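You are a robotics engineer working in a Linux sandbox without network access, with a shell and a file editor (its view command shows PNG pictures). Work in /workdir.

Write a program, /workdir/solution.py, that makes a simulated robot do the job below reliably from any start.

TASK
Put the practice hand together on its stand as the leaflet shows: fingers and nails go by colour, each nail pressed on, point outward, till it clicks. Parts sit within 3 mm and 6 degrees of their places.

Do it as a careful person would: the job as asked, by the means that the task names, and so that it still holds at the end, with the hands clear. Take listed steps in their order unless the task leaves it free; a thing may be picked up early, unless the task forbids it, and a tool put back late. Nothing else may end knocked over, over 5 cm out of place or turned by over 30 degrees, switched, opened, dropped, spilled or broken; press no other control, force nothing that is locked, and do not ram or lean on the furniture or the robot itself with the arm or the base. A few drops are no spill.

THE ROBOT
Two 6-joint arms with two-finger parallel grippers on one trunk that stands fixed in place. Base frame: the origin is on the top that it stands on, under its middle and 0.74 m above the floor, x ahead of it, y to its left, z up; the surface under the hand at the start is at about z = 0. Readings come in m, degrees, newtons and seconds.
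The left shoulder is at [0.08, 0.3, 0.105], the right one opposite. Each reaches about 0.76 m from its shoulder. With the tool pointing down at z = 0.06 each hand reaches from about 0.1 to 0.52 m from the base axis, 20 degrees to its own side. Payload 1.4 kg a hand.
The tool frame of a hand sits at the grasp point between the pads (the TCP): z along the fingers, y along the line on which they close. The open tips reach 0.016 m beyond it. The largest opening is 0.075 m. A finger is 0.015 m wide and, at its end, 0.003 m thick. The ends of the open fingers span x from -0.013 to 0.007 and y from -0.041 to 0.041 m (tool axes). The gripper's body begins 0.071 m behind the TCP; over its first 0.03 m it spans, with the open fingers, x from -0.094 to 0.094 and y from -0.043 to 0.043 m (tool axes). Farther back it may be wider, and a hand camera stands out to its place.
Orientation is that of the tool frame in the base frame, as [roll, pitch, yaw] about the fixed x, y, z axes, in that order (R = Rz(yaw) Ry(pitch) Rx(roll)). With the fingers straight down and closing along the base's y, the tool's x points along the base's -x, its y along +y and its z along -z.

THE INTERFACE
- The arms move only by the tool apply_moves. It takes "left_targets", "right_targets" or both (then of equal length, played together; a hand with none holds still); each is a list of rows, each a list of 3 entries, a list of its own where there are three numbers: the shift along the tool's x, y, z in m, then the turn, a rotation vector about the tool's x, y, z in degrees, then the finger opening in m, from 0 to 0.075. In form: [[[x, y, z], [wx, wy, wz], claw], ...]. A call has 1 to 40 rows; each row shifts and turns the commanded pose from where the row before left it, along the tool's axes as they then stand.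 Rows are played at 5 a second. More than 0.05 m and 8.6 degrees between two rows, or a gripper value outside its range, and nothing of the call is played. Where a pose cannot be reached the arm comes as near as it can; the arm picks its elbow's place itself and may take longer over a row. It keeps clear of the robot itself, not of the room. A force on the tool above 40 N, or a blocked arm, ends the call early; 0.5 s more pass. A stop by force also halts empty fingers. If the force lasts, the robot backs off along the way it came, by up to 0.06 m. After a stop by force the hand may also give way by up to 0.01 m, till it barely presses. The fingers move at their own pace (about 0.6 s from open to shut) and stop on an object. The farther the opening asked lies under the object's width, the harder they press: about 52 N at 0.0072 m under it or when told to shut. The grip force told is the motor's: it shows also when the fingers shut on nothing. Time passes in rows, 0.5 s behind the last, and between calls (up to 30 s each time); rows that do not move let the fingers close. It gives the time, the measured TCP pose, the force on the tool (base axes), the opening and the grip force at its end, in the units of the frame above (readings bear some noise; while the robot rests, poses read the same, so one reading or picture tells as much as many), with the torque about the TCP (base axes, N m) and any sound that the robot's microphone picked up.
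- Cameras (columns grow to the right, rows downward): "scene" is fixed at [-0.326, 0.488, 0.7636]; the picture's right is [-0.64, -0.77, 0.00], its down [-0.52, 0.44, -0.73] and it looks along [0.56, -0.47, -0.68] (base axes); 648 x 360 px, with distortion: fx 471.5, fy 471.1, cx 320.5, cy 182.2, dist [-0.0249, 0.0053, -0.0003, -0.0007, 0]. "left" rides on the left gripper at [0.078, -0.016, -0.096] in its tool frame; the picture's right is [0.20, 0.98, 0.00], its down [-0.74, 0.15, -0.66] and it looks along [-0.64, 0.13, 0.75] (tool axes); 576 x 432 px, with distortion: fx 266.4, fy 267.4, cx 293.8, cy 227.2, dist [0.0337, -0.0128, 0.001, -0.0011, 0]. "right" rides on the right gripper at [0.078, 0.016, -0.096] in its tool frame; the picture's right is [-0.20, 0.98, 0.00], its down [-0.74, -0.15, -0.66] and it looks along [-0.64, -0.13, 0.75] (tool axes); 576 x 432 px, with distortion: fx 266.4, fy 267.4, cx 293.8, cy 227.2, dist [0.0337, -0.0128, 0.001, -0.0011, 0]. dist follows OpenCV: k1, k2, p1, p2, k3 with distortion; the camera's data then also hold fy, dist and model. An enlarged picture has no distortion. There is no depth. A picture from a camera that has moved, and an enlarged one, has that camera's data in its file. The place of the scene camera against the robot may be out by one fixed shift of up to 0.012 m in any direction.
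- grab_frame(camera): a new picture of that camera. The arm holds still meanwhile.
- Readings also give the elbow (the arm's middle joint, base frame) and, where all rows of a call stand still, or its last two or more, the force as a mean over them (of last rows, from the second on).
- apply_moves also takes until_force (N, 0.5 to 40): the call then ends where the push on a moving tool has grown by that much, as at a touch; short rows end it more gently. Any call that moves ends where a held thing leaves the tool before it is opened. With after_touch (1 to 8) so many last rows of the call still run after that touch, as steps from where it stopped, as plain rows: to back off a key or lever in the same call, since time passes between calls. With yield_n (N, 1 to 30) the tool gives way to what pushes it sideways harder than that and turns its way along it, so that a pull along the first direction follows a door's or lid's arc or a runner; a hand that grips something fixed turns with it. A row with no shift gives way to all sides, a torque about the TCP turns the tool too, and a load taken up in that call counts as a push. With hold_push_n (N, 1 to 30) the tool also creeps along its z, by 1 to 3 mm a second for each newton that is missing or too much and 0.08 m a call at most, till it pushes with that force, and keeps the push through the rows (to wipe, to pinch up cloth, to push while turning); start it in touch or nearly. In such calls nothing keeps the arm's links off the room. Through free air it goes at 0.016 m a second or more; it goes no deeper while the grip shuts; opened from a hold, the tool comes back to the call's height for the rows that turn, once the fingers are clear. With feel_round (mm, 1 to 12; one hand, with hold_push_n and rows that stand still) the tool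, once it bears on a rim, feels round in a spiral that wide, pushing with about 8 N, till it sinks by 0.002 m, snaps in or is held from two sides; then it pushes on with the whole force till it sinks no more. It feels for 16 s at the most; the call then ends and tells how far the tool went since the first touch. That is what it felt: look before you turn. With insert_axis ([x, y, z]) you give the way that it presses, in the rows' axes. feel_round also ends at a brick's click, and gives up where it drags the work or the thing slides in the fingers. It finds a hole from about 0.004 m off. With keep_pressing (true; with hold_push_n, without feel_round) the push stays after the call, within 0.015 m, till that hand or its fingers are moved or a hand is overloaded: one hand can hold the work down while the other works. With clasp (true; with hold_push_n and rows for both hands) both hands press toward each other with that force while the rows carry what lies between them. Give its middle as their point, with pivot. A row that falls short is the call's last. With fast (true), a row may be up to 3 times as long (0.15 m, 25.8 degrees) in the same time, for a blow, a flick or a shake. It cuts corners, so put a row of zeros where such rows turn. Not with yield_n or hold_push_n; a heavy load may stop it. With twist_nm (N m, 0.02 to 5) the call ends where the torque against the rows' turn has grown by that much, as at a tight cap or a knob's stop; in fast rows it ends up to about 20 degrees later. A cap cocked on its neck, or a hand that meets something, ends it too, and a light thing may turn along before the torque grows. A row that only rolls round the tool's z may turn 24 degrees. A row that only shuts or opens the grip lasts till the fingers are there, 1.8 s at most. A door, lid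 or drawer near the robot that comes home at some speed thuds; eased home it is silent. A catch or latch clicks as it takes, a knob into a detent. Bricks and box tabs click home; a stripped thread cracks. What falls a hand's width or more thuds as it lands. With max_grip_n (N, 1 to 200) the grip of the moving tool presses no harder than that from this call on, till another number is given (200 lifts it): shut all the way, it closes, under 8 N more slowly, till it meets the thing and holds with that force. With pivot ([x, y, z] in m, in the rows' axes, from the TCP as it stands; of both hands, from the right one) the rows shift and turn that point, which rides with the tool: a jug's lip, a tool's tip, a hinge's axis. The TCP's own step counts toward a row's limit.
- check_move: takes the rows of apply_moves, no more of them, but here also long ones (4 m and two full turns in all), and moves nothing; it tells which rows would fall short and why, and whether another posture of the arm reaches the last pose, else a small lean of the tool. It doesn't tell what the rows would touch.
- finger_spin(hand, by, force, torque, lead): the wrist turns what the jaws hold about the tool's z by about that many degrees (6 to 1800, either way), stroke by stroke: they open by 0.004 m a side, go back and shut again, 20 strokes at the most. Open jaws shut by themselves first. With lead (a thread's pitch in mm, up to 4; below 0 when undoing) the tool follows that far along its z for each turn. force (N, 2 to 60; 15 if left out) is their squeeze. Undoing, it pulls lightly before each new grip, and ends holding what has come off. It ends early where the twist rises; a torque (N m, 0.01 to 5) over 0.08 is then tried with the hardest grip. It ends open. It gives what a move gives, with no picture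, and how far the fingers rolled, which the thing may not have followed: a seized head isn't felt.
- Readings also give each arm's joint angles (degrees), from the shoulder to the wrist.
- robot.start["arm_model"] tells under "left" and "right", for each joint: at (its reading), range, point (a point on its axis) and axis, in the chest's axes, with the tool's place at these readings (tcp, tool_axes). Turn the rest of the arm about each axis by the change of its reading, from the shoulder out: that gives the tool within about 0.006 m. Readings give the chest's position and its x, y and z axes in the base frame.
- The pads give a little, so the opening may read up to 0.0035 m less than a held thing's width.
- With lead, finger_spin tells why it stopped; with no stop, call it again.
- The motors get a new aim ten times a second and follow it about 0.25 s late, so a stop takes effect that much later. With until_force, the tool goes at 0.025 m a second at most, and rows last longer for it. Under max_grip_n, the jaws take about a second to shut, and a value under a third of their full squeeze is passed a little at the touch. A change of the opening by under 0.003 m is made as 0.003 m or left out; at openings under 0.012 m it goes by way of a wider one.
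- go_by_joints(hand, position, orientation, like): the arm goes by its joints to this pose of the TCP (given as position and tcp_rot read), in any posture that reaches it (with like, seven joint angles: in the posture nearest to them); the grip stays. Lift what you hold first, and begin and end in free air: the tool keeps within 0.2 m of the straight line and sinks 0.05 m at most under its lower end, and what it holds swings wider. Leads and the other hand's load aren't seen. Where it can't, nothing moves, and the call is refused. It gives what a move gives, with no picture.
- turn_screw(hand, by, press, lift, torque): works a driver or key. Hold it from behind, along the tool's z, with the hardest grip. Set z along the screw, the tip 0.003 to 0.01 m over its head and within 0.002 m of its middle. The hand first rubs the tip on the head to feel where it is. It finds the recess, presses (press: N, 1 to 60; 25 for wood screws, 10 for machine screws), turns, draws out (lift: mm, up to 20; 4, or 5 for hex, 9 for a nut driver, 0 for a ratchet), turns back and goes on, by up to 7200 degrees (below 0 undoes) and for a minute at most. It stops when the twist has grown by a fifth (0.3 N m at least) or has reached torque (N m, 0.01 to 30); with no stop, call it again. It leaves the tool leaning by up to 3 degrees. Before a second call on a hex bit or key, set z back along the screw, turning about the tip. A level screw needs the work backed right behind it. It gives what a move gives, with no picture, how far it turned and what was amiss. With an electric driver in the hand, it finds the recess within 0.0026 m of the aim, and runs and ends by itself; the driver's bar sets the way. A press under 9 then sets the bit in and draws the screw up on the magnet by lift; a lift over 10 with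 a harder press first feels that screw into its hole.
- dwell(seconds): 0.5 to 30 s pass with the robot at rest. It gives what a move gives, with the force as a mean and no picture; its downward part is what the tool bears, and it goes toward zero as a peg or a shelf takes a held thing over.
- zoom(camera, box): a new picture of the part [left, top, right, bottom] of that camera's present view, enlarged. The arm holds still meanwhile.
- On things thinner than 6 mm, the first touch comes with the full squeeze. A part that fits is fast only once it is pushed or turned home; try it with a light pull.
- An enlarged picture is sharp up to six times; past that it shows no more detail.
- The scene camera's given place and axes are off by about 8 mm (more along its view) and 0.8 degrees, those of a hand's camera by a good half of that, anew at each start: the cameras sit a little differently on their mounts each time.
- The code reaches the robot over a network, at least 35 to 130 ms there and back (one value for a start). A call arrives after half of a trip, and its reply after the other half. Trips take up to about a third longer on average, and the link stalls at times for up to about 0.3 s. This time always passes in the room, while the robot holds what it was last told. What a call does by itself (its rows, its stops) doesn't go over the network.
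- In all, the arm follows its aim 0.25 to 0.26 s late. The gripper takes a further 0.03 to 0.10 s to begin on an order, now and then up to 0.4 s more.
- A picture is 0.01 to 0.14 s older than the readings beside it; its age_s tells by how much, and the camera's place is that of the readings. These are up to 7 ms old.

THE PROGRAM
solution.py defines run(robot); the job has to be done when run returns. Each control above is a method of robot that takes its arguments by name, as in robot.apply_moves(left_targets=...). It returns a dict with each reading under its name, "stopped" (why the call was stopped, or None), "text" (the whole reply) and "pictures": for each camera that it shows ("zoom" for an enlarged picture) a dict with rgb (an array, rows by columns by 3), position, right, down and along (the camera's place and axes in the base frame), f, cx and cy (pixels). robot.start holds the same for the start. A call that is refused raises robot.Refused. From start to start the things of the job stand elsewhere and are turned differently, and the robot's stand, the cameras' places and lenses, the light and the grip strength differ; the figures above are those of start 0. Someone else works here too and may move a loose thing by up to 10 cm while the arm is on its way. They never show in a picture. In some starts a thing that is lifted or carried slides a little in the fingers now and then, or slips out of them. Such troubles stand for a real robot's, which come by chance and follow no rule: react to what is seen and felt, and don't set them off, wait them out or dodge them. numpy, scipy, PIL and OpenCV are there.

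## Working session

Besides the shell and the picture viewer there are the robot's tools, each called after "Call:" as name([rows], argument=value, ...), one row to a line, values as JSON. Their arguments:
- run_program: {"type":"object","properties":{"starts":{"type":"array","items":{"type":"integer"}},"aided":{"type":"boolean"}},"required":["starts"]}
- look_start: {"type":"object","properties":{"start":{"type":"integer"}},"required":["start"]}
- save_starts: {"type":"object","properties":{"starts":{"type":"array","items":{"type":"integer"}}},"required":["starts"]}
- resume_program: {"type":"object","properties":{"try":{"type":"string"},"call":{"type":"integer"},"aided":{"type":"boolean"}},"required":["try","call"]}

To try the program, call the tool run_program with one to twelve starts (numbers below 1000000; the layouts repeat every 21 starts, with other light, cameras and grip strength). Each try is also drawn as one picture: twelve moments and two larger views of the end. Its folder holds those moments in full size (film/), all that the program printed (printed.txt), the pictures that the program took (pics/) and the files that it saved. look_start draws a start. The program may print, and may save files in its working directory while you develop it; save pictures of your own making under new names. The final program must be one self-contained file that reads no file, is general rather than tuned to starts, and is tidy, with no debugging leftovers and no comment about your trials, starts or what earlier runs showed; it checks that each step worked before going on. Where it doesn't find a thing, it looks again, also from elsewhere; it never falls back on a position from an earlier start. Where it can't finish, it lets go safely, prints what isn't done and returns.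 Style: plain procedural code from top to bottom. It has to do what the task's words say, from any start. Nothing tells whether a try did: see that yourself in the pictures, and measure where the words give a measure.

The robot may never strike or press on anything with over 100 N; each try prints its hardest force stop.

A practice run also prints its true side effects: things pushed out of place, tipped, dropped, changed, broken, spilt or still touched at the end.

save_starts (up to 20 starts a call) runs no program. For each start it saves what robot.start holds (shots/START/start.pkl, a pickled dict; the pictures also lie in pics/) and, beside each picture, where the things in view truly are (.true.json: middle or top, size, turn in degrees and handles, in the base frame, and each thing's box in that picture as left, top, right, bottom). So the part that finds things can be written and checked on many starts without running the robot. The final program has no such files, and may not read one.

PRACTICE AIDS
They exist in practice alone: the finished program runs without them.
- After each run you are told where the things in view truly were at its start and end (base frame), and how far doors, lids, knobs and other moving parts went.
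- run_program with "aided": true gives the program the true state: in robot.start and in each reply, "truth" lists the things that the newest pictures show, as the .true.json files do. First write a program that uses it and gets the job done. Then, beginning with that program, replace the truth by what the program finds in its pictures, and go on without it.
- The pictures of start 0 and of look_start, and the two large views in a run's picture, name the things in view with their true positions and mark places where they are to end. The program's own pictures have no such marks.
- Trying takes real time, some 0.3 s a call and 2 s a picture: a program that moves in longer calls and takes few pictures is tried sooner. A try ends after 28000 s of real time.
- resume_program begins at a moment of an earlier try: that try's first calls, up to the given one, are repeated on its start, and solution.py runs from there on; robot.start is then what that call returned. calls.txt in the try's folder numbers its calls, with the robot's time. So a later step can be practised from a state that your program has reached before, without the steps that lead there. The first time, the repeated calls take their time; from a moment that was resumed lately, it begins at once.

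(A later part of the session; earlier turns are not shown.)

```bash
cd /workdir && ls && wc -l src/*.py && cat src/10_geometry.py src/20_shapes.py
```

```text
__pycache__
ba1.py
build.py
cal1.py
cal2.py
col1.py
core.py
dev.py
ex.py
g1.py
g2.py
hx.py
kin.py
lab.py
ls2.py
ls_truth.py
m_fing.py
m_nail.py
m_nail2.py
m_palm.py
m_palm2.py
m_stand.py
mock.py
mont.py
off.py
pics
r_fing.py
refine.py
runs
shots
solution.py
src
src_old1
start0
sv1.py
t1.py
t2.py
t3.py
t4.py
t5.py
v
  127 src/10_geometry.py
  165 src/20_shapes.py
   91 src/30_arm.py
  120 src/40_filter.py
  246 src/50_seeing.py
  145 src/60_moving.py
  172 src/70_room.py
   26 src/75_finding.py
  112 src/80_planning.py
  117 src/85_handling.py
  126 src/86_helping.py
   48 src/90_job.py
 1495 total
"""Put the practice hand together on its stand: palm, then fingers, then nails.

Poses are 4x4 matrices in metres. One Kalman filter holds the arms' joint errors, the
cameras' mounts and the poses of all things; every picture of a known shape refines it.
"""
from types import SimpleNamespace as Record

import cv2
import numpy as np
from scipy.interpolate import PchipInterpolator
from scipy.ndimage import grey_dilation
from scipy.spatial import ConvexHull
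from scipy.spatial.transform import Rotation

MM = 0.001
DEG = np.pi / 180
X, Y, Z = 0, 1, 2


class Setback(Exception):
    """A step did not go as planned. The job looks again and goes on from what it finds."""


# ---------------------------------------------------------------- geometry

def shift(x=0.0, y=0.0, z=0.0):
    x, y, z = np.broadcast_arrays(x, y, z)
    pose = np.tile(np.eye(4), x.shape + (1, 1))
    pose[..., :3, 3] = np.stack([x, y, z], -1)
    return pose


def spin(axis, angle):
    angle = np.asarray(angle, float)
    pose = np.tile(np.eye(4), angle.shape + (1, 1))
    a, b = (axis + 1) % 3, (axis + 2) % 3
    pose[..., a, a] = pose[..., b, b] = np.cos(angle)
    pose[..., b, a] = np.sin(angle)
    pose[..., a, b] = -pose[..., b, a]
    return pose


def frame(axes, origin):
    pose = np.eye(4)
    pose[:3, :3], pose[:3, 3] = axes, origin
    return pose


def inverse(pose):
    return np.linalg.inv(pose)


def carry(pose, points):
    """Points (n x 3) seen from the frame that the pose, or each of many poses, is given in."""
    return np.asarray(points, float) @ np.swapaxes(pose[..., :3, :3], -1, -2) + pose[..., None, :3, 3]


def nudged(pose, step):
    """The pose shifted and turned about its own origin by a six-vector in the outer axes."""
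    step = np.asarray(step, float)
    turn = Rotation.from_rotvec(step[..., 3:].reshape(-1, 3)).as_matrix().reshape(step.shape[:-1] + (3, 3))
    result = pose + np.zeros(step.shape[:-1] + (4, 4))
    result[..., :3, :3] = turn @ pose[..., :3, :3]
    result[..., :3, 3] += step[..., :3]
    return result


def step_between(start, end):
    """The six-vector that nudges start into end."""
    turn = end[..., :3, :3] @ np.swapaxes(start[..., :3, :3], -1, -2)
    turn = Rotation.from_matrix(turn.reshape(-1, 3, 3)).as_rotvec().reshape(turn.shape[:-2] + (3,))
    return np.concatenate([end[..., :3, 3] - start[..., :3, 3], turn], -1)


def raised(pose, height):
    return shift(z=height) @ pose


def heading(pose):
    """How far the pose's y axis is turned from the base's y axis, seen from above."""
    return np.arctan2(-pose[..., 0, 1], pose[..., 1, 1])


def length(vectors):
    return np.linalg.norm(vectors, axis=-1)


def unit(vectors):
    return vectors / np.maximum(length(vectors), 1e-12)[..., None]


def combinations(*ranges):
    return [values.ravel() for values in np.meshgrid(*ranges, indexing="ij")]


def ring(x, y, z, radius, count=20):
    angles = np.arange(count) * 2 * np.pi / count
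    return np.c_[x + radius * np.cos(angles), y + radius * np.sin(angles), np.full(count, z)]


def box(xs, ys, zs):
    return np.stack(combinations(xs, ys, zs), -1).astype(float)


def prism(corners, bottom, top):
    return np.array([(x, y, z) for x, y in np.asarray(corners)[:, :2] for z in (bottom, top)], float)


def solid(corners):
    """The faces of the convex hull of corners in mm, as rows of outward normal and offset in m."""
    return np.unique(ConvexHull(np.asarray(corners) * MM).equations.round(6), axis=0)


def gap_to(faces, points):
    """About how far points lie outside a solid; below zero inside it."""
    return (points @ faces[:, :3].T + faces[:, 3]).max(-1)


def hides(faces, eye, points, margin):
    """Whether a solid, grown by margin, lies between the eye and each point."""
    start = faces[:, :3] @ eye + faces[:, 3] - margin
    slope = (points - eye) @ faces[:, :3].T
    reach = -start / np.where(np.abs(slope) < 1e-12, 1e-12, slope)
    enters = np.where(slope < 0, reach, 0).max(-1)
    leaves = np.where(slope >= 0, reach, np.inf).min(-1)
    return (enters < leaves) & (enters < 1)


# ---------------------------------------------------------------- shapes
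# Sizes in this section are in mm. A shape has solids, for sight lines and clearance, and
# marks: convex outlines that show in a picture as a step of a known tone.

COLOURS = ("red", "yellow", "green", "blue", "purple")
TONES = {"red": (2, -1, -1), "yellow": (1, 1, -2), "green": (-3, 2, 1), "blue": (-1, 0, 1),
         "purple": (1, -2, 1), "skin": (3, -1, -2), "dark": (-1, -1, -1), "bright": (1, 1, 1)}

PLATE_TOP = 12
PIN_TOP = 29
PIN_MIDDLE = (8.5, -40.0)
HOLES = (-19.05, 19.05)
PALM_TOP = 20.8
WRIST_WIDTH = 47.9
DOTS = {"red": (-33.07, -1.42, 20.0), "yellow": (-26.41, 42.43, 19.75), "green": (-8.05, 47.83, 21.5),
        "blue": (9.97, 45.11, 21.55), "purple": (26.10, 35.71, 20.15)}
SOCKETS = {"red": (-45.2, 4.97, 62.2), "yellow": (-31.77, 55.55, 22.2), "green": (-9.13, 61.6, 4.5),
           "blue": (13.03, 58.64, -12.8), "purple": (33.43, 47.48, -32.0)}
SLOT_PLACES = {"red": 45.6, "yellow": 65.5, "green": 74.9, "blue": 67.9, "purple": 51.5}
FINGER_WIDTHS = {"red": 17.6, "yellow": 17.1, "green": 17.2, "blue": 17.1, "purple": 16.0}
BED_TOP = 9
TAB_MIDDLE = -3.5
TAB_DEPTH = 5.8
NAIL_WIDTH = 15.4


def mark(corners, tone, count, noise=0.1, keep=None):
    return Record(corners=np.asarray(corners, float) * MM, tone=unit(np.array(TONES[tone], float)),
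                  count=count, noise=noise * MM, keep=keep)


def shape(solids, marks):
    parts = [np.asarray(part, float) * MM for part in solids]
    corners = np.vstack(parts)
    size = length(np.ptp(corners, axis=0))
    filled = np.vstack([start + share * (part - start) for part in parts for start in part[::max(len(part) // 6, 1)]
                        for share in (0.25, 0.5, 0.75, 1)])
    filled = filled[np.argsort(filled[:, Z], kind="stable")]
    spaced = np.unique(np.round(filled / (size / 9)), axis=0, return_index=True)[1]
    return Record(solids=[solid(part) for part in solids], parts=parts, marks=marks,
                  corners=corners[ConvexHull(corners).vertices], points=filled[spaced])


def stand_shape():
    rim = np.vstack([ring(x, y, 0, 20) for x in (-87.5, 87.5) for y in (-106.5, 106.5)])
    plate = prism(rim, 0, PLATE_TOP - 0.5)
    x, y = PIN_MIDDLE
    pins = [box((x - 3.5, x + 3.5), (y + at - 3.5, y + at + 3.5), (PLATE_TOP, PIN_TOP - 2)) for at in HOLES]
    heads = [np.vstack([ring(x, y + at, PIN_TOP, 2.6), ring(x, y + at, PIN_TOP - 1.5, 4)]) for at in HOLES]
    return shape([plate] + pins, [mark(plate, "dark", 120, 0.5)] + [mark(head, "bright", 16, 0.3) for head in heads])


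def holder_shape():
    plate = box((-110, 110), (-22, 22), (0, 5))
    posts = [box((x - 4.5, x + 4.5), (-11, 4), (5, 20)) for x in range(-88, 89, 44)]
    return shape([plate] + posts, [mark(plate, "bright", 80, 0.6)])


def leaflet_shape():
    """A card folded like a tent, with its print toward -y."""
    return shape([[(x, y, z) for x in (-210, 210) for y, z in ((-96.5, 0), (96.5, 0), (-3, 265), (3, 265))]], [])


def trunk_shape():
    """The robot's post, and the foot and plate of each arm."""
    feet = [prism(ring(60, y, 0, 45), 0, 110) for y in (-300, 300)]
    plates = [box((20, 100), (y - 102, y + 102), (0, 20)) for y in (-300, 300)]
    return shape([prism(ring(0, 0, 0, 24), 0, 900), prism(ring(0, 0, 0, 46), 0, 60)] + feet + plates, [])


def palm_shape(width=WRIST_WIDTH):
    """The palm is soft: it is as much narrower as its wrist is squeezed."""
    wrist = box((-22.3, 22.3), (-74.5, -30), (0, 18))
    back = prism([(23, -33), (33, -21), (41, 46), (32, 57), (10, 67), (-14, 68), (-39, 58), (-40, 22), (-23, -33)], 0, 18)
    heel = prism([(-23, -33), (-57, 4), (-51, 14), (-40, 22), (0, 0)], 0, 18)
    squeeze = (min(width / WRIST_WIDTH, 1), 1, 1)
    dots = [mark(ring(*DOTS[colour], 4.06) * squeeze, colour, 16) for colour in COLOURS]
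    holes = [mark(ring(0, y, PALM_TOP, 4.68) * squeeze, "dark", 16, 0.2) for y in HOLES]
    return shape([part * squeeze for part in (wrist, back, heel)], dots + holes)


def finger_section(y, width, top, insets):
    levels = (0, 0.08, 0.25, 0.5, 0.7, 0.85, 0.95, 1)
    return [(side * (width / 2 - inset), y, level * top) for level, inset in zip(levels, insets) for side in (-1, 1)]


def finger_shape(colour):
    """The origin lies under the ball's middle, with y toward the tip."""
    slot = SLOT_PLACES[colour]
    levels = ((0, 3.5), (2, 5.5), (5, 6), (8, 6.25), (10, 6.35), (11.9, 6.15), (13.9, 5.3), (15.2, 3.2), (15.9, 0.5))
    ball = np.vstack([ring(0, 0, z, radius, 24) for z, radius in levels])
    neck = box((-4.1, 4.1), (4, 16), (0, 12))
    rounded, flat = (2.5, 1, 0.2, 0, 0.45, 1.8, 3.3, 4.5), (2.2, 1.4, 0.55, 0, 0, 0, 0, 1.9)
    body = finger_section(16, FINGER_WIDTHS[colour], 16.3, rounded) + finger_section(slot - 10.5, 16.7, 16.3, rounded)
    nose = ((-10.5, 16), (3, 16.2), (7, 14.9), (9.5, 12.3), (11.3, 4.8))
    tip = [corner for y, width in nose for corner in finger_section(slot + y, width, BED_TOP, flat)]
    return shape([ball, neck, body, tip], [
        mark(ball, colour, 32, 0.15, lambda at: at[:, Y] < 3.5 * MM),
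        mark(box((-2, 2), (slot - 4.72, slot + 4.72), (BED_TOP,)), "dark", 28),
        mark(body, "skin", 40, 0.25, lambda at: np.abs(at[:, Y] / MM - (slot + 5.5) / 2) < (slot - 30) / 2),
        mark(tip, "skin", 40, 0.15, lambda at: at[:, Y] > (slot - 9) * MM)])


def nail_shell(steps, arcs):
    """Points on a nail's shell. The origin is the middle of its rim, with y toward the point."""
    stations = (0, 0.04, 0.12, 0.3, 0.55, 0.75, 0.9, 1)
    half_widths = (2.32, 5.04, 6.94, 7.65, 7.67, 7.01, 5.47, 2.65)
    heights = (2.7, 4.91, 5.96, 6.37, 6.06, 5.73, 4.97, 2.97)
    along = (1 - np.cos(np.linspace(0, np.pi, steps)))[:, None] / 2
    around = np.linspace(-np.pi / 2, np.pi / 2, arcs)
    x = PchipInterpolator(stations, half_widths)(along) * np.sin(around)
    z = PchipInterpolator(stations, heights)(along) * np.abs(np.cos(around)) ** 0.65
    return np.stack(np.broadcast_arrays(x, 27.7 * (along - 0.5), z), -1).reshape(-1, 3)


def nail_shape(colour):
    tab = box((-1.5, 1.5), (TAB_MIDDLE - 4.2, TAB_MIDDLE + 4.2), (-TAB_DEPTH, 0))
    return shape([nail_shell(7, 5), tab], [mark(nail_shell(19, 13), colour, 72, 0.12)])


def seat_on_stand():
    return shift(PIN_MIDDLE[X] * MM, PIN_MIDDLE[Y] * MM, PLATE_TOP * MM)


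def seat_on_palm(colour):
    x, y, angle = SOCKETS[colour]
    return shift(x * MM, y * MM) @ spin(Z, angle * DEG)


def seat_on_finger(colour):
    return shift(0, (SLOT_PLACES[colour] - TAB_MIDDLE) * MM, BED_TOP * MM)


# A jaw's outline in the tool frame, as x, distance from its inner face, and z: down the outer
# edge on the camera's side, round the tip, and back up the slanted edge.
JAW_OUTLINE = np.array([(7.77, 15.38, -34), (7.48, 10.52, -22), (7.24, 7.13, -13.25), (6.93, 5.52, -3),
                        (7.07, 2.33, 13.96), (6, 0, 14.47), (-5.2, -0.19, 13.74), (-26.9, 0.54, -11),
                        (-48.35, 2.11, -35)])
JAW_SLICES = ((14.3, -5, 2.3), (-3, -20, 5.5), (-13, -29, 7.2), (-34, -48, 15.4), (-71, -80, 24))
JAW_FRONT = 7.2
TIP = np.array([0, 0, 15.5]) * MM
WIDE_OPEN = 0.075
HOUSING = box((-94, 6), (-43, 43), (-130, -71))
GRIPPER_POINTS = np.vstack([box(np.linspace(-94, 6, 7), np.linspace(-45, 45, 7), (-71,)),
                            box((-94, -69, -44, -19, 6), (-45, -22, 0, 22, 45), (-105,)),
                            box((30, 55), (-20, 0, 20), (-110,)), box((72, 94), (-38, -19, 0, 19, 38), (-74,)),
                            box((110,), (-38, -19, 0, 19, 38), (-92, -115))]) * MM


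def jaw_solids(opening):
    """The gripper's housing, and each jaw as a stack of wedges."""
    return [solid(HOUSING)] + [solid([(x, side * (opening / 2 / MM + y), z) for z, back, thick in pair
                                      for x in (back, JAW_FRONT) for y in (0, thick)])
                               for side in (-1, 1) for pair in zip(JAW_SLICES, JAW_SLICES[1:])]


def jaw_points(opening):
    """Points round both jaws, closest together at their ends."""
    depths, backs, thicknesses = np.array(JAW_SLICES[::-1], float).T
    levels = ((TIP[Z] / MM, 4), (11.5, 2), (7, 3), (2, 2), (-4, 3), (-12, 2), (-22, 3), (-34, 2), (-52, 3))
    points = [(x, side * (opening / 2 / MM + y), z) for z, count in levels
              for x in np.linspace(np.interp(z, depths, backs), JAW_FRONT, count)
              for y in (0, np.interp(z, depths, thicknesses)) for side in (-1, 1)]
    return np.array(points) * MM
```

```bash
cd /workdir && cat src/30_arm.py src/40_filter.py
```

```text
# ---------------------------------------------------------------- arm model

UPPER_ARM = 0.264
FOREARM = (0.245, 0.06)
WRIST = 0.074
SHOULDER_OUT = 0.02
FLANGE = spin(Y, np.pi / 2) @ shift(0.044, 0, 0.1663)
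JOINT_LOW = np.array([-140, -22, 24, -84, -82, -114]) * DEG
JOINT_HIGH = np.array([140, 105, 142, 84, 82, 114]) * DEG
JOINT_RESERVE = 3 * DEG
LOOKOUT = np.array([0, -10, 70, 80, 0, 0]) * DEG
DOWN = spin(Y, np.pi)
LINK_RADIUS = 0.05
STIFFNESS = np.array([80, 80, 80, 10, 10, 10])
# Link masses in kg, the joints' give in radians per N m, and their usual errors and friction bands.
MASSES = (1.47, 0.98, 0.47, 0.40, 0.5)
GIVE = np.array([0, 0.16, 0.08, 0.7, 0.4, 0]) * DEG
BIAS_SPREAD = np.array([0.8, 1.4, 1.4, 1.6, 1.5, 2.5]) * DEG
USUAL_BIAS = np.array([0, -1.3, 0.5, -0.6, 0, 0]) * DEG
SLACK_SPREAD = np.array([0.08, 0.04, 0.05, 0.1, 0.1, 0.25]) * DEG
FRICTION_BAND = np.array([0.22, 0.45, 0.28, 0.2, 0.35, 0.35]) * DEG
BASE_PLAY = 0.14 * DEG


def links(base, q):
    """The frames of shoulder, elbow, wrist, neck and tool at joint angles q (... x 6)."""
    q = np.moveaxis(np.asarray(q), -1, 0)
    shoulder = shift(*base) @ spin(Z, q[0]) @ shift(SHOULDER_OUT) @ spin(Y, q[1])
    elbow = shoulder @ shift(z=UPPER_ARM) @ spin(Y, q[2] - np.pi / 2)
    wrist = elbow @ shift(FOREARM[0], 0, FOREARM[1]) @ spin(Y, q[3])
    neck = wrist @ shift(WRIST) @ spin(Z, -q[4])
    return shoulder, elbow, wrist, neck, neck @ spin(X, q[5]) @ FLANGE


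def joints_for(base, tool):
    """Joint angles that put the tool at a pose, or at each of many; NaN where it is too far."""
    neck = tool @ inverse(FLANGE)
    out = neck[..., :3, 3] - base
    swing = np.arctan2(out[..., Y], out[..., X])
    axes = spin(Z, -swing) @ neck
    pitch = np.arctan2(-axes[..., 2, 0], axes[..., 0, 0])
    pitch = np.where(pitch < -np.pi / 2, pitch + 2 * np.pi, pitch)
    radius = length(out[..., :2]) - SHOULDER_OUT - WRIST * np.cos(pitch)
    height = out[..., Z] + WRIST * np.sin(pitch)
    forearm = np.hypot(*FOREARM)
    cosine = (radius ** 2 + height ** 2 - UPPER_ARM ** 2 - forearm ** 2) / (2 * UPPER_ARM * forearm)
    bend = np.where(np.abs(cosine) < 1, np.arccos(np.clip(cosine, -1, 1)), np.nan)
    lean = np.arctan2(radius, height) - np.arctan2(forearm * np.sin(bend), UPPER_ARM + forearm * np.cos(bend))
    elbow = bend + np.arctan2(FOREARM[1], FOREARM[0])
    return np.stack([swing, lean, elbow, pitch + np.pi / 2 - lean - elbow,
                     np.arcsin(np.clip(-axes[..., 1, 0], -1, 1)),
                     np.arctan2(-axes[..., 1, 2], axes[..., 1, 1])], -1)


def joint_room(q):
    """How far the tightest joint is from its limit; below zero beyond it."""
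    return np.nan_to_num(np.minimum(q - JOINT_LOW, JOINT_HIGH - q).min(-1), nan=-1.0)


def droop(base, q):
    """How far each joint gives under the arm's own weight."""
    shoulder, elbow, wrist, neck, tool = links(base, q)
    places = [pose[..., :3, 3] for pose in (shoulder, elbow, wrist, neck)]
    middles = [(places[0] + places[1]) / 2, (places[1] + places[2]) / 2, 0.2 * places[2] + 0.8 * places[3],
               places[3] + 0.01 * tool[..., :3, Z], places[3] + 0.08 * tool[..., :3, Z]]
    axes = [shoulder[..., :3, Y]] * 3 + [-neck[..., :3, Z]]
    torques = np.zeros(np.shape(q))
    for joint, (place, axis) in enumerate(zip(places, axes)):
        lever = sum(mass * (middle - place) for mass, middle in zip(MASSES[joint:], middles[joint:]))
        torques[..., joint + 1] = (np.cross(lever, (0, 0, -9.81)) * axis).sum(-1)
    return torques * GIVE


def joint_errors(arm, q, errors=None):
    """True minus read joint angles. An arm's errors are its six biases, six slacks and its base's play."""
    errors = arm.errors if errors is None else errors
    total = errors[..., :6] + errors[..., 6:12] + droop(arm.base, q)
    total[..., 0] += errors[..., 12] * arm.play
    return total


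def tool_pose(arm, errors=None):
    return links(arm.base, arm.q + joint_errors(arm, arm.q, errors))[-1]


def readings_for(arm, tool):
    """What the joints have to read for the tool truly to be at a pose."""
    q = joints_for(arm.base, tool)
    return q - joint_errors(arm, q)


# ---------------------------------------------------------------- what is known, and how well

def claim_slots(job, spreads):
    """Make room in the filter for more unknowns."""
    first = len(job.covariance)
    job.covariance = np.pad(job.covariance, (0, len(spreads)))
    slots = np.arange(first, first + len(spreads))
    job.covariance[slots, slots] = np.square(spreads)
    return slots


def new_body(job, name, kind, form=None, colour=None):
    """Something with a pose: in the base frame, or in the tool frame while a hand has it."""
    body = Record(name=name, kind=kind, shape=form, colour=colour, pose=None, hand=None, seen=False,
                  seated=False, parent=None, seat=None, slots=claim_slots(job, np.zeros(6)))
    job.bodies.append(body)
    return body


def spread(x, y, z, about_x, about_y, about_z):
    """Standard deviations of a pose, given in mm and degrees."""
    return np.array([x * MM, y * MM, z * MM, about_x * DEG, about_y * DEG, about_z * DEG])


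def assume(job, body, pose, spreads, hand=None):
    """Forget what was known of a body's pose and begin anew from a guess."""
    body.pose, body.hand = pose, hand
    job.covariance[body.slots, :] = job.covariance[:, body.slots] = 0
    job.covariance[body.slots, body.slots] = np.square(spreads)


def loosen(job, body, spreads, about=None):
    """Allow that a body has shifted, and turned about its origin or about a point in its outer frame."""
    changes = np.diag(spreads)
    if about is not None:
        changes[:, :3] += np.cross(changes[:, 3:], body.pose[:3, 3] - about)
    job.covariance[np.ix_(body.slots, body.slots)] += changes.T @ changes


def place_of(body, changes=None):
    """A body's pose in the base frame, if need be for each row of changes to the unknowns."""
    pose = body.pose if changes is None else nudged(body.pose, changes[..., body.slots])
    if body.hand is None:
        return pose
    errors = None if changes is None else body.hand.errors + changes[..., body.hand.slots]
    return tool_pose(body.hand, errors) @ pose


def slopes_of(job, pose_for):
    """A pose that depends on the unknowns, and its slopes by them (6 x unknowns)."""
    poses = pose_for(np.vstack([np.zeros(len(job.covariance)), 1e-6 * np.eye(len(job.covariance))]))
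    return poses[0], step_between(poses[0], poses[1:]).T / 1e-6


def rebase(job, body, pose_for, spreads, hand=None):
    """Give a body a pose that follows from other unknowns, keeping the ties between them."""
    pose, slopes = slopes_of(job, pose_for)
    ties = slopes @ job.covariance
    job.covariance[body.slots, :] = ties
    job.covariance[:, body.slots] = ties.T
    job.covariance[np.ix_(body.slots, body.slots)] = ties @ slopes.T + np.diag(np.square(spreads))
    body.pose, body.hand = pose, hand


def attach(job, body, arm, spreads):
    rebase(job, body, lambda changes: inverse(place_of(arm.jaws, changes)) @ place_of(body, changes), spreads, arm)
    arm.load = body


def detach(job, arm, spreads):
    body, arm.load = arm.load, None
    body.seen = False
    if body.kind == "palm":
        body.shape = palm_shape()
    rebase(job, body, lambda changes: place_of(body, changes), spreads)


def sighting(job, camera, body):
    """A body's expected pose before a camera, with its slopes and covariance."""
    pose, slopes = slopes_of(job, lambda changes: inverse(place_of(camera, changes)) @ place_of(body, changes))
    return pose, slopes, slopes @ job.covariance @ slopes.T + 1e-12 * np.eye(6)


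def apply_changes(job, changes):
    for arm in job.arms:
        arm.errors = arm.errors + changes[arm.slots]
    for body in job.bodies:
        if body.pose is not None:
            body.pose = nudged(body.pose, changes[body.slots])


def learn(job, camera, body, seen, information):
    """Take in a body's pose before a camera, known with this information matrix."""
    total = np.zeros(len(job.covariance))
    for _ in range(3):
        expected, slopes, prior = sighting(job, camera, body)
        gain = job.covariance @ slopes.T @ np.linalg.solve(np.eye(6) + information @ prior, information)
        changes = gain @ (step_between(expected, seen) + slopes @ total) - total
        apply_changes(job, changes)
        total += changes
    job.covariance -= gain @ slopes @ job.covariance
    job.covariance = (job.covariance + job.covariance.T) / 2


def note_joints(job, arm, path):
    """Follow an arm along read joint angles; what was learnt of its slack fades as it moves."""
    path = np.vstack([arm.q, path])
    for turn in np.diff(path[:, 0]):
        arm.play = np.clip(arm.play - turn / BASE_PLAY, -1, 1)
    moved = np.maximum(np.abs(path - arm.q).max(0) - 0.06 * DEG, 0)
    kept = np.exp(-moved / (4 * DEG) - moved.sum() / (60 * DEG))
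    slots = arm.slots[6:12]
    arm.errors[6:12] *= kept
    job.covariance[slots, :] *= kept[:, None]
    job.covariance[:, slots] *= kept
    job.covariance[slots, slots] += (1 - kept ** 2) * SLACK_SPREAD ** 2
    job.covariance[arm.slots[:6], arm.slots[:6]] += (0.015 * DEG) ** 2 * moved.sum()
    arm.q = path[-1]
```

```bash
cd /workdir && cat src/50_seeing.py src/60_moving.py
```

```text
# ---------------------------------------------------------------- pictures

def picture_pose(picture):
    left, _, right = np.linalg.svd(np.array([picture["right"], picture["down"], picture["along"]]).T)
    return frame(left @ right, picture["position"])


def take_view(job, camera, window=None):
    """An undistorted picture of a window of a camera's view, or of all of it."""
    window = [0, 0, *camera.size] if window is None else window
    reply = listen(job, job.robot.zoom(camera=camera.name, box=[int(round(edge)) for edge in window]))
    picture = reply["pictures"]["zoom"]
    if camera.hand:
        read = picture_pose(picture) @ inverse(camera.nominal)
        note_joints(job, camera.hand, joints_for(camera.hand.base, read))
    image = cv2.GaussianBlur(picture["rgb"].astype(np.float32) / 255, (0, 0), 0.7)
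    return Record(camera=camera, image=image, focal=picture["f"], centre=np.array([picture["cx"], picture["cy"]]),
                  size=np.array(image.shape[1::-1]), pose=place_of(camera))


def project(lens, points):
    """Pixels of points that are given in the frame of a camera or view."""
    return points[..., :2] / np.maximum(points[..., 2:], 1e-3) * lens.focal + lens.centre


def pixels_of(view, points):
    return project(view, carry(inverse(view.pose), points))


def within(lens, pixels, border=2):
    return ((pixels > border) & (pixels < lens.size - 1 - border)).all(-1)


def view_of(job, camera, points, margin):
    """A picture enlarged on points in the base frame, with a margin in m round them."""
    seen = carry(inverse(place_of(camera)), points)
    pixels = np.clip(project(camera, seen), 0, camera.size)
    low, high = pixels.min(0), pixels.max(0)
    border = margin * camera.focal / max(seen[:, Z].mean(), 0.05)
    half = camera.size / 2 * np.clip(((high - low + 2 * border) / camera.size).max(), 1 / 6, 1)
    middle = np.clip((low + high) / 2, half, camera.size - half)
    return take_view(job, camera, [*(middle - half), *(middle + half)])


def sample(image, pixels):
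    """An image's values at any array of pixel places."""
    flat = pixels.reshape(-1, 2).astype(np.float32)
    padded = np.pad(flat, ((0, -len(flat) % 1024), (0, 0))).reshape(-1, 1024, 2)
    values = cv2.remap(image, padded, None, cv2.INTER_LINEAR, borderMode=cv2.BORDER_REPLICATE)
    return values.reshape((-1,) + image.shape[2:])[:len(flat)].reshape(pixels.shape[:-1] + image.shape[2:])


def solids_of(body):
    return jaw_solids(body.hand.opening) if body.kind == "jaws" else body.shape.solids


def in_sight(job, eye, points, ignored=(), margin=0.4 * MM):
    """Whether no known thing lies between an eye and each point, all in the base frame."""
    clear = np.ones(len(points), bool)
    for body in job.bodies:
        if body.kind == "camera" or body.pose is None or any(body is other for other in ignored):
            continue
        back = inverse(place_of(body))
        local_eye, local = carry(back, [eye])[0], carry(back, points)
        short = local + unit(local_eye - local) * (1.2 * MM + 3 * margin)
        for faces in solids_of(body):
            clear &= ~hides(faces, local_eye, short, margin)
    return clear


# ---------------------------------------------------------------- fitting shapes to pictures

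def hull_outline(view, pose, part):
    """Evenly spaced points round a mark's outline, in the body's frame, and their outward normals."""
    pixels = project(view, carry(pose, part.corners))
    order = cv2.convexHull(pixels.astype(np.float32), returnPoints=False)[:, 0]
    following = np.roll(order, -1)
    sides = pixels[following] - pixels[order]
    ends = np.cumsum(length(sides))
    places = (np.arange(part.count) + 0.5) / part.count * ends[-1]
    side = np.searchsorted(ends, places)
    share = 1 - (ends[side] - places) / np.maximum(length(sides[side]), 1e-9)
    depths = carry(pose, part.corners)[:, Z]
    near, far = depths[order[side]], depths[following[side]]
    share = (share * near / (share * near + (1 - share) * far))[:, None]
    points = part.corners[order[side]] * (1 - share) + part.corners[following[side]] * share
    kept = part.keep(points) if part.keep else np.ones(len(points), bool)
    return points[kept], unit(sides[side][kept, ::-1] * (1, -1))


def jaw_outline(view, pose, arm):
    counts = (5, 4, 4, 8, 2, 4, 7, 7)
    points, ahead = [], []
    for side in (-1, 1):
        corners = JAW_OUTLINE * MM * (1, side, 1) + (0, side * arm.opening / 2, 0)
        face_shows = arm.opening > 0.03 and arm.opening / 2 - side * arm.camera.nominal[Y, 3] > 0.012
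        for start, end, count in zip(corners, corners[1:], counts if face_shows else counts[:5]):
            points += [start + (end - start) * (k + 0.5) / count for k in range(count)]
            ahead += [unit(end - start) * 0.1 * MM] * count
    points = np.array(points)
    along = unit(project(view, carry(pose, points + ahead)) - project(view, carry(pose, points)))
    return points, along[:, ::-1] * (1, -1)


def outline(job, view, body, pose):
    """The points of a body's marks that should show in a view, with normal, tone and noise of each."""
    if body.kind == "jaws":
        points, normals = jaw_outline(view, pose, body.hand)
        tones, noise = np.zeros((len(points), 3)), np.full(len(points), 0.15 * MM)
        shows = np.ones(len(points), bool)
    else:
        parts = [hull_outline(view, pose, part) for part in body.shape.marks]
        counts = [len(part[0]) for part in parts]
        points, normals = (np.vstack(column) for column in zip(*parts))
        tones = np.repeat([part.tone for part in body.shape.marks], counts, 0)
        noise = np.repeat([part.noise for part in body.shape.marks], counts)
        eye = inverse(pose)[:3, 3]
        shows = in_sight(job, view.pose[:3, 3], carry(view.pose @ pose, points), [body])
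        for faces in body.shape.solids:
            shows &= ~hides(faces, eye, points + unit(eye - points) * MM, -0.5 * MM)
    seen = carry(pose, points)
    shows &= within(view, project(view, seen), 4) & (seen[:, Z] > 0.03)
    return Record(points=points[shows], normals=normals[shows], tones=tones[shows], noise=noise[shows])


def find_edges(view, pixels, line, reach):
    """For each outline point, how far along its normal the best fitting edge lies, and its strength."""
    stride = max(0.5, reach.max() / 24)
    offsets = np.arange(-reach.max() - 2 * stride, reach.max() + 2.5 * stride, stride)
    across = pixels[:, None] + offsets[:, None] * line.normals[:, None]
    along = line.normals[:, None, ::-1] * (1, -1)
    profiles = sum(sample(view.image, across + side * along) for side in (-1.5, 0, 1.5)) / 3
    inner, outer, offsets = profiles[:, :-4], profiles[:, 4:], offsets[2:-2]
    ratio = np.log((inner + 0.04) / (outer + 0.04))
    match = (unit(ratio) * line.tones[:, None]).sum(-1)
    match = np.where(line.tones.any(-1)[:, None], np.clip(3 * match - 0.2, 0, 1), 1)
    strength = length(np.sqrt(inner + 0.02) - np.sqrt(outer + 0.02)) * match
    favoured = strength * np.exp(-0.7 * (offsets / reach[:, None]) ** 2) * (np.abs(offsets) <= reach[:, None])
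    best = np.clip(favoured.argmax(1), 1, len(offsets) - 2)
    before, peak, after = (strength[np.arange(len(best)), best + k] for k in (-1, 0, 1))
    fine = np.clip((before - after) / np.minimum(2 * (before - 2 * peak + after), -1e-6), -1, 1)
    return offsets[best] + stride * fine, peak


def pixel_slopes(view, pose, points):
    """Pixels of a body's points and their slopes by a nudge of its pose (points x 2 x 6)."""
    pixels = project(view, carry(nudged(pose, np.vstack([np.zeros(6), 1e-6 * np.eye(6)])), points))
    return pixels[0], np.moveaxis(pixels[1:] - pixels[0], 0, -1) / 1e-6


def best_offset(view, pixels, line, radius):
    """The shift in the picture, up to a radius, that lays an outline best on edges."""
    stride = max(1.0, radius / 14)
    shifts = np.stack(combinations(*[np.arange(-radius, radius + stride, stride)] * 2), -1)
    image = np.log(cv2.GaussianBlur(view.image, (0, 0), stride) + 0.04)
    places, out = pixels + shifts[:, None], (1 + stride) * line.normals
    ratio = sample(image, places - out) - sample(image, places + out)
    steps = np.where(line.tones.any(-1), (ratio * line.tones).sum(-1), length(ratio))
    score = np.clip(steps, -0.1, 0.4).mean(1) * np.exp(-0.15 * (length(shifts) / radius) ** 2)
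    return shifts[score.argmax()]


def fit_outline(job, view, body, expected, prior, start=None):
    """Fit a body's pose before the camera to the edges in a view, within what was expected."""
    pose, pull = expected if start is None else start, np.linalg.inv(prior)
    line = outline(job, view, body, pose)
    if len(line.points) < 12:
        return None
    if start is None:
        pixels, slopes = pixel_slopes(view, pose, line.points)
        middle = slopes.mean(0)
        scatter = middle @ prior @ middle.T
        offset = best_offset(view, pixels, line, np.clip(3.5 * np.sqrt(np.linalg.eigvalsh(scatter)[-1]), 4, 90))
        pose = nudged(pose, prior @ middle.T @ np.linalg.solve(scatter + np.eye(2), offset))
    for reach in (2.5, 1.6, 1.0, 0.7, 0.5, 0.5):
        line = outline(job, view, body, pose)
        if len(line.points) < 12:
            return None
        scale = view.focal / carry(pose, line.points)[:, Z]
        noise = np.hypot(line.noise * scale, 0.4)
        pixels = project(view, carry(pose, line.points))
        offsets, strength = find_edges(view, pixels, line, np.maximum(reach * MM * scale, 3 * noise))
        targets = pixels + offsets[:, None] * line.normals
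        trust = np.clip((strength - 0.015) / 0.05, 0, 1)
        for _ in range(3):
            pixels, slopes = pixel_slopes(view, pose, line.points)
            slopes = (slopes * line.normals[..., None]).sum(1)
            misses = ((targets - pixels) * line.normals).sum(1)
            weights = trust / (1 + (misses / (noise * 4 * reach)) ** 2) ** 2 / noise ** 2 / 4
            # A blurred edge may lie a little inside or outside the true one, all round alike.
            shared = weights @ slopes / (weights.sum() + (body.kind == "jaws") * 1e9 + 1 / 0.5 ** 2)
            information = (slopes - shared).T @ (weights[:, None] * slopes)
            urge = (slopes - shared).T @ (weights * misses)
            pose = nudged(pose, np.linalg.solve(information + pull, urge - pull @ step_between(expected, pose)))
    away = step_between(expected, pose)
    information = information + 1e-4 * pull
    agree = (trust > 0.25) & (np.abs(misses) < 2.5 * noise)
    return Record(pose=pose, information=information, seen=nudged(pose, np.linalg.solve(information, pull @ away)),
                  surprise=np.sqrt(away @ pull @ away), match=agree.mean(), count=agree.sum(),
                  quality=np.mean(trust * np.exp(-0.5 * (misses / noise) ** 2)))


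def observe(job, view, body, least_match=0.55, most_surprise=6.0):
    """Look for a body in a view where it is expected; if it is there, learn from it."""
    view.pose = place_of(view.camera)
    expected, _, prior = sighting(job, view.camera, body)
    fit = fit_outline(job, view, body, expected, prior)
    if fit is None or fit.match < least_match or fit.surprise > most_surprise:
        return False
    learn(job, view.camera, body, fit.seen, fit.information)
    view.pose = place_of(view.camera)
    return True


def corners_of(body):
    return carry(place_of(body), body.shape.corners)


def doubt_of(job, camera, body):
    """How far off a body may be from where a camera expects it, in m."""
    return np.sqrt(np.trace(sighting(job, camera, body)[2][:2, :2]))


def look_at(job, camera, body, **limits):
    margin = 4 * MM + 2.5 * doubt_of(job, camera, body)
    return observe(job, view_of(job, camera, corners_of(body), margin), body, **limits)


def calibrate_camera(job, arm):
    """Find where a hand's camera sits, from how its own jaws look at three openings."""
    window = np.array([0.26, 0.28, 0.76, 0.78]) * np.tile(arm.camera.size, 2)
    for opening in (0.02, 0.045, WIDE_OPEN):
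        set_opening(job, arm, opening)
        view = take_view(job, arm.camera, window)
        expected, _, prior = sighting(job, arm.camera, arm.jaws)
        line = outline(job, view, arm.jaws, expected)
        span = np.linspace(-1, 1, 25) * np.clip(3 * np.sqrt(np.trace(prior[:3, :3]) / 3), 1.5 * MM, 16 * MM)
        trials = shift(*combinations(span, span, span)) @ expected
        image = cv2.GaussianBlur(np.sqrt(view.image.mean(2)), (0, 0), 2.5)
        pixels = project(view, carry(trials, line.points))
        steps = np.abs(sample(image, pixels + 4 * line.normals) - sample(image, pixels - 4 * line.normals))
        fit = fit_outline(job, view, arm.jaws, expected, prior, trials[np.minimum(steps, 0.15).sum(1).argmax()])
        if fit and fit.match > 0.6 and fit.surprise < 6:
            learn(job, arm.camera, arm.jaws, fit.seen, fit.information)



# ---------------------------------------------------------------- moving
# The joints are springs with dry friction: each comes to rest a lag short of its aim. The lags
# are learnt as the arm moves, and a push is made by leading the aims beyond the joints.

def read_pose(reply, side):
    turn = Rotation.from_euler("xyz", reply[side + "_tcp_rot"], degrees=True)
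    return frame(turn.as_matrix(), reply[side + "_position"])


def rows_for(arm, aims):
    """Rows that lead from the present aim through joint aims, split where they would be too long."""
    corners = np.vstack([arm.aim, aims])
    tools = links(arm.base, corners)[-1]
    steps = step_between(tools[:-1], tools[1:])
    counts = np.maximum(length(steps[:, :3]) / 0.042, length(steps[:, 3:]) / (7.5 * DEG)).astype(int) + 1
    between = [np.linspace(start, end, count + 1)[1:] for start, end, count in zip(corners, aims, counts)]
    tools = links(arm.base, np.vstack([arm.aim] + between))[-1]
    steps = step_between(np.eye(4), inverse(tools[:-1]) @ tools[1:])
    return [[step[:3].tolist(), (step[3:] / DEG).tolist(), float(arm.grip)] for step in steps]


def listen(job, reply):
    job.clicks += sum(sound in str(reply.get("heard", "")) for sound in ("snap", "click"))
    return reply


def send(job, arm, aims, **options):
    """Play joint aims in one call, and see that it ran to its end with the load still in the jaws."""
    reply = listen(job, job.robot.apply_moves(**{arm.side + "_targets": rows_for(arm, aims)}, **options))
    stopped = reply["stopped"]
    reached = joints_for(arm.base, read_pose(reply, arm.side))
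    on_the_way = [] if stopped else [q for q in aims[:-1] if abs(q[0] - reached[0]) > DEG]
    note_joints(job, arm, np.array(on_the_way + [reached]))
    arm.aim = reached if stopped else aims[-1]
    arm.opening = max(reply[arm.side + "_opening"], 0.0)
    if arm.load is not None and ("left the tool" in str(stopped) or arm.opening < 0.5 * arm.width):
        body = arm.load
        detach(job, arm, np.zeros(6))
        raise Setback(f"the {body.name} slipped out of the jaws")
    if stopped:
        raise Setback(f"the {arm.side} arm was stopped: {stopped}")


def follow(job, arm, path, free=True):
    """Move through read joint angles, a row for each."""
    aims, ways, before = [], np.zeros(6), arm.q
    for q in path:
        moving = np.abs(q - before) > 0.02 * DEG
        ways, before = np.where(moving, np.sign(q - before), ways), np.where(moving, q, before)
        aims.append(q + arm.lags.mean(0) + ways * (arm.lags[1] - arm.lags[0]) / 2)
    for first in range(0, len(aims), 30):
        send(job, arm, aims[first:first + 30])
    if free:
        for lags, way in zip(arm.lags, (-1, 1)):
            lags += (ways == way) * np.clip(0.4 * (arm.aim - arm.q - lags), -0.1 * DEG, 0.1 * DEG)


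def line_between(start, end, pace):
    """Poses along a straight line from after its start to its end, at most pace metres apart."""
    step = step_between(start, end)
    count = int(max(1, np.ceil(length(step[:3]) / pace), np.ceil(length(step[3:]) / (5 * DEG))))
    return nudged(start, np.linspace(0, 1, count + 1)[1:, None] * step)


def path_through(arm, tools):
    path = readings_for(arm, np.array(tools))
    if joint_room(path).min() < -JOINT_RESERVE:
        raise Setback(f"the {arm.side} arm cannot reach")
    return path


def glide(job, arm, tool, pace=0.015, free=True):
    """Move the tool along a straight line."""
    follow(job, arm, path_through(arm, line_between(tool_pose(arm), tool, pace)), free)


def sweep(arm, start, end):
    """Joint angles on the way from start to end, eased at both ends and close enough together to be rows."""
    tools = links(arm.base, np.linspace(start, end, 21))[-1]
    steps = step_between(tools[:-1], tools[1:])
    count = int(20 * max(length(steps[:, :3]).max() / 0.03, length(steps[:, 3:]).max() / (6 * DEG))) + 1
    shares = np.r_[0.4, np.arange(1, count), count - 0.4, count] / count
    return start + shares[:, None] * (end - start)


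def point_slopes(arm, spot):
    """How a spot of the tool moves with each joint (3 x 6)."""
    places = carry(links(arm.base, arm.q + np.vstack([np.zeros(6), 1e-6 * np.eye(6)]))[-1], [spot])[:, 0]
    return (places[1:] - places[0]).T / 1e-6


def spot_at(arm, spot):
    return carry(tool_pose(arm), [spot])[0]


def home_in(job, arm, spot, target, tolerance, drop=0.0):
    """Bring a spot of the tool to where the shoulder alone would lower it by drop onto a target.

    Only the wrist and the shoulder move, since they take the finest steps.
    """
    joints = [1, 3, 4]
    for _ in range(8):
        slopes = point_slopes(arm, spot)
        miss = target - spot_at(arm, spot) + drop * slopes[:, 1] / slopes[Z, 1]
        turns = np.linalg.solve(slopes[:, joints], miss)
        shifts = np.abs(turns) * length(slopes.T[joints]) / tolerance / (2.5 if drop else 1, 1, 1)
        if shifts.max() < 1:
            return
        q = arm.q.copy()
        q[joints] += np.clip(turns, -2 * DEG, 2 * DEG) * (shifts > 0.7)
        follow(job, arm, [q])


def sink(job, arm, depth):
    """Lower the tool by the shoulder alone, which leaves the wrist as it was set."""
    q = arm.q.copy()
    q[1] -= depth / point_slopes(arm, TIP)[Z, 1]
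    follow(job, arm, np.linspace(arm.q, q, 5)[1:], free=False)


def push(job, arm, tools, spot, force):
    """Lead the tool through poses while a spot of it pushes down with a force in N."""
    lead = point_slopes(arm, spot)[Z] * -force / STIFFNESS
    send(job, arm, path_through(arm, tools) + arm.lags.mean(0) + lead)


def press(job, arm, spot, forces):
    """Push straight down with growing forces until something clicks, then ease off. True if it clicked."""
    start, clicks, depth = tool_pose(arm), job.clicks, 0.0
    for force in forces:
        push(job, arm, [raised(start, -depth)] * 2, spot, force)
        depth = carry(start, [spot])[0, Z] - spot_at(arm, spot)[Z]
        if depth > 0.02 or job.clicks > clicks:
            break
    for share in (0.4, 0):
        push(job, arm, [tool_pose(arm)] * 2, spot, share * force)
    return job.clicks > clicks


def set_opening(job, arm, opening, force=200):
    """Open or shut the jaws where they are, and wait for them."""
    arm.grip = opening
    send(job, arm, np.tile(arm.q + arm.lags.mean(0), (2 if force > 60 else 7, 1)), max_grip_n=force)
```

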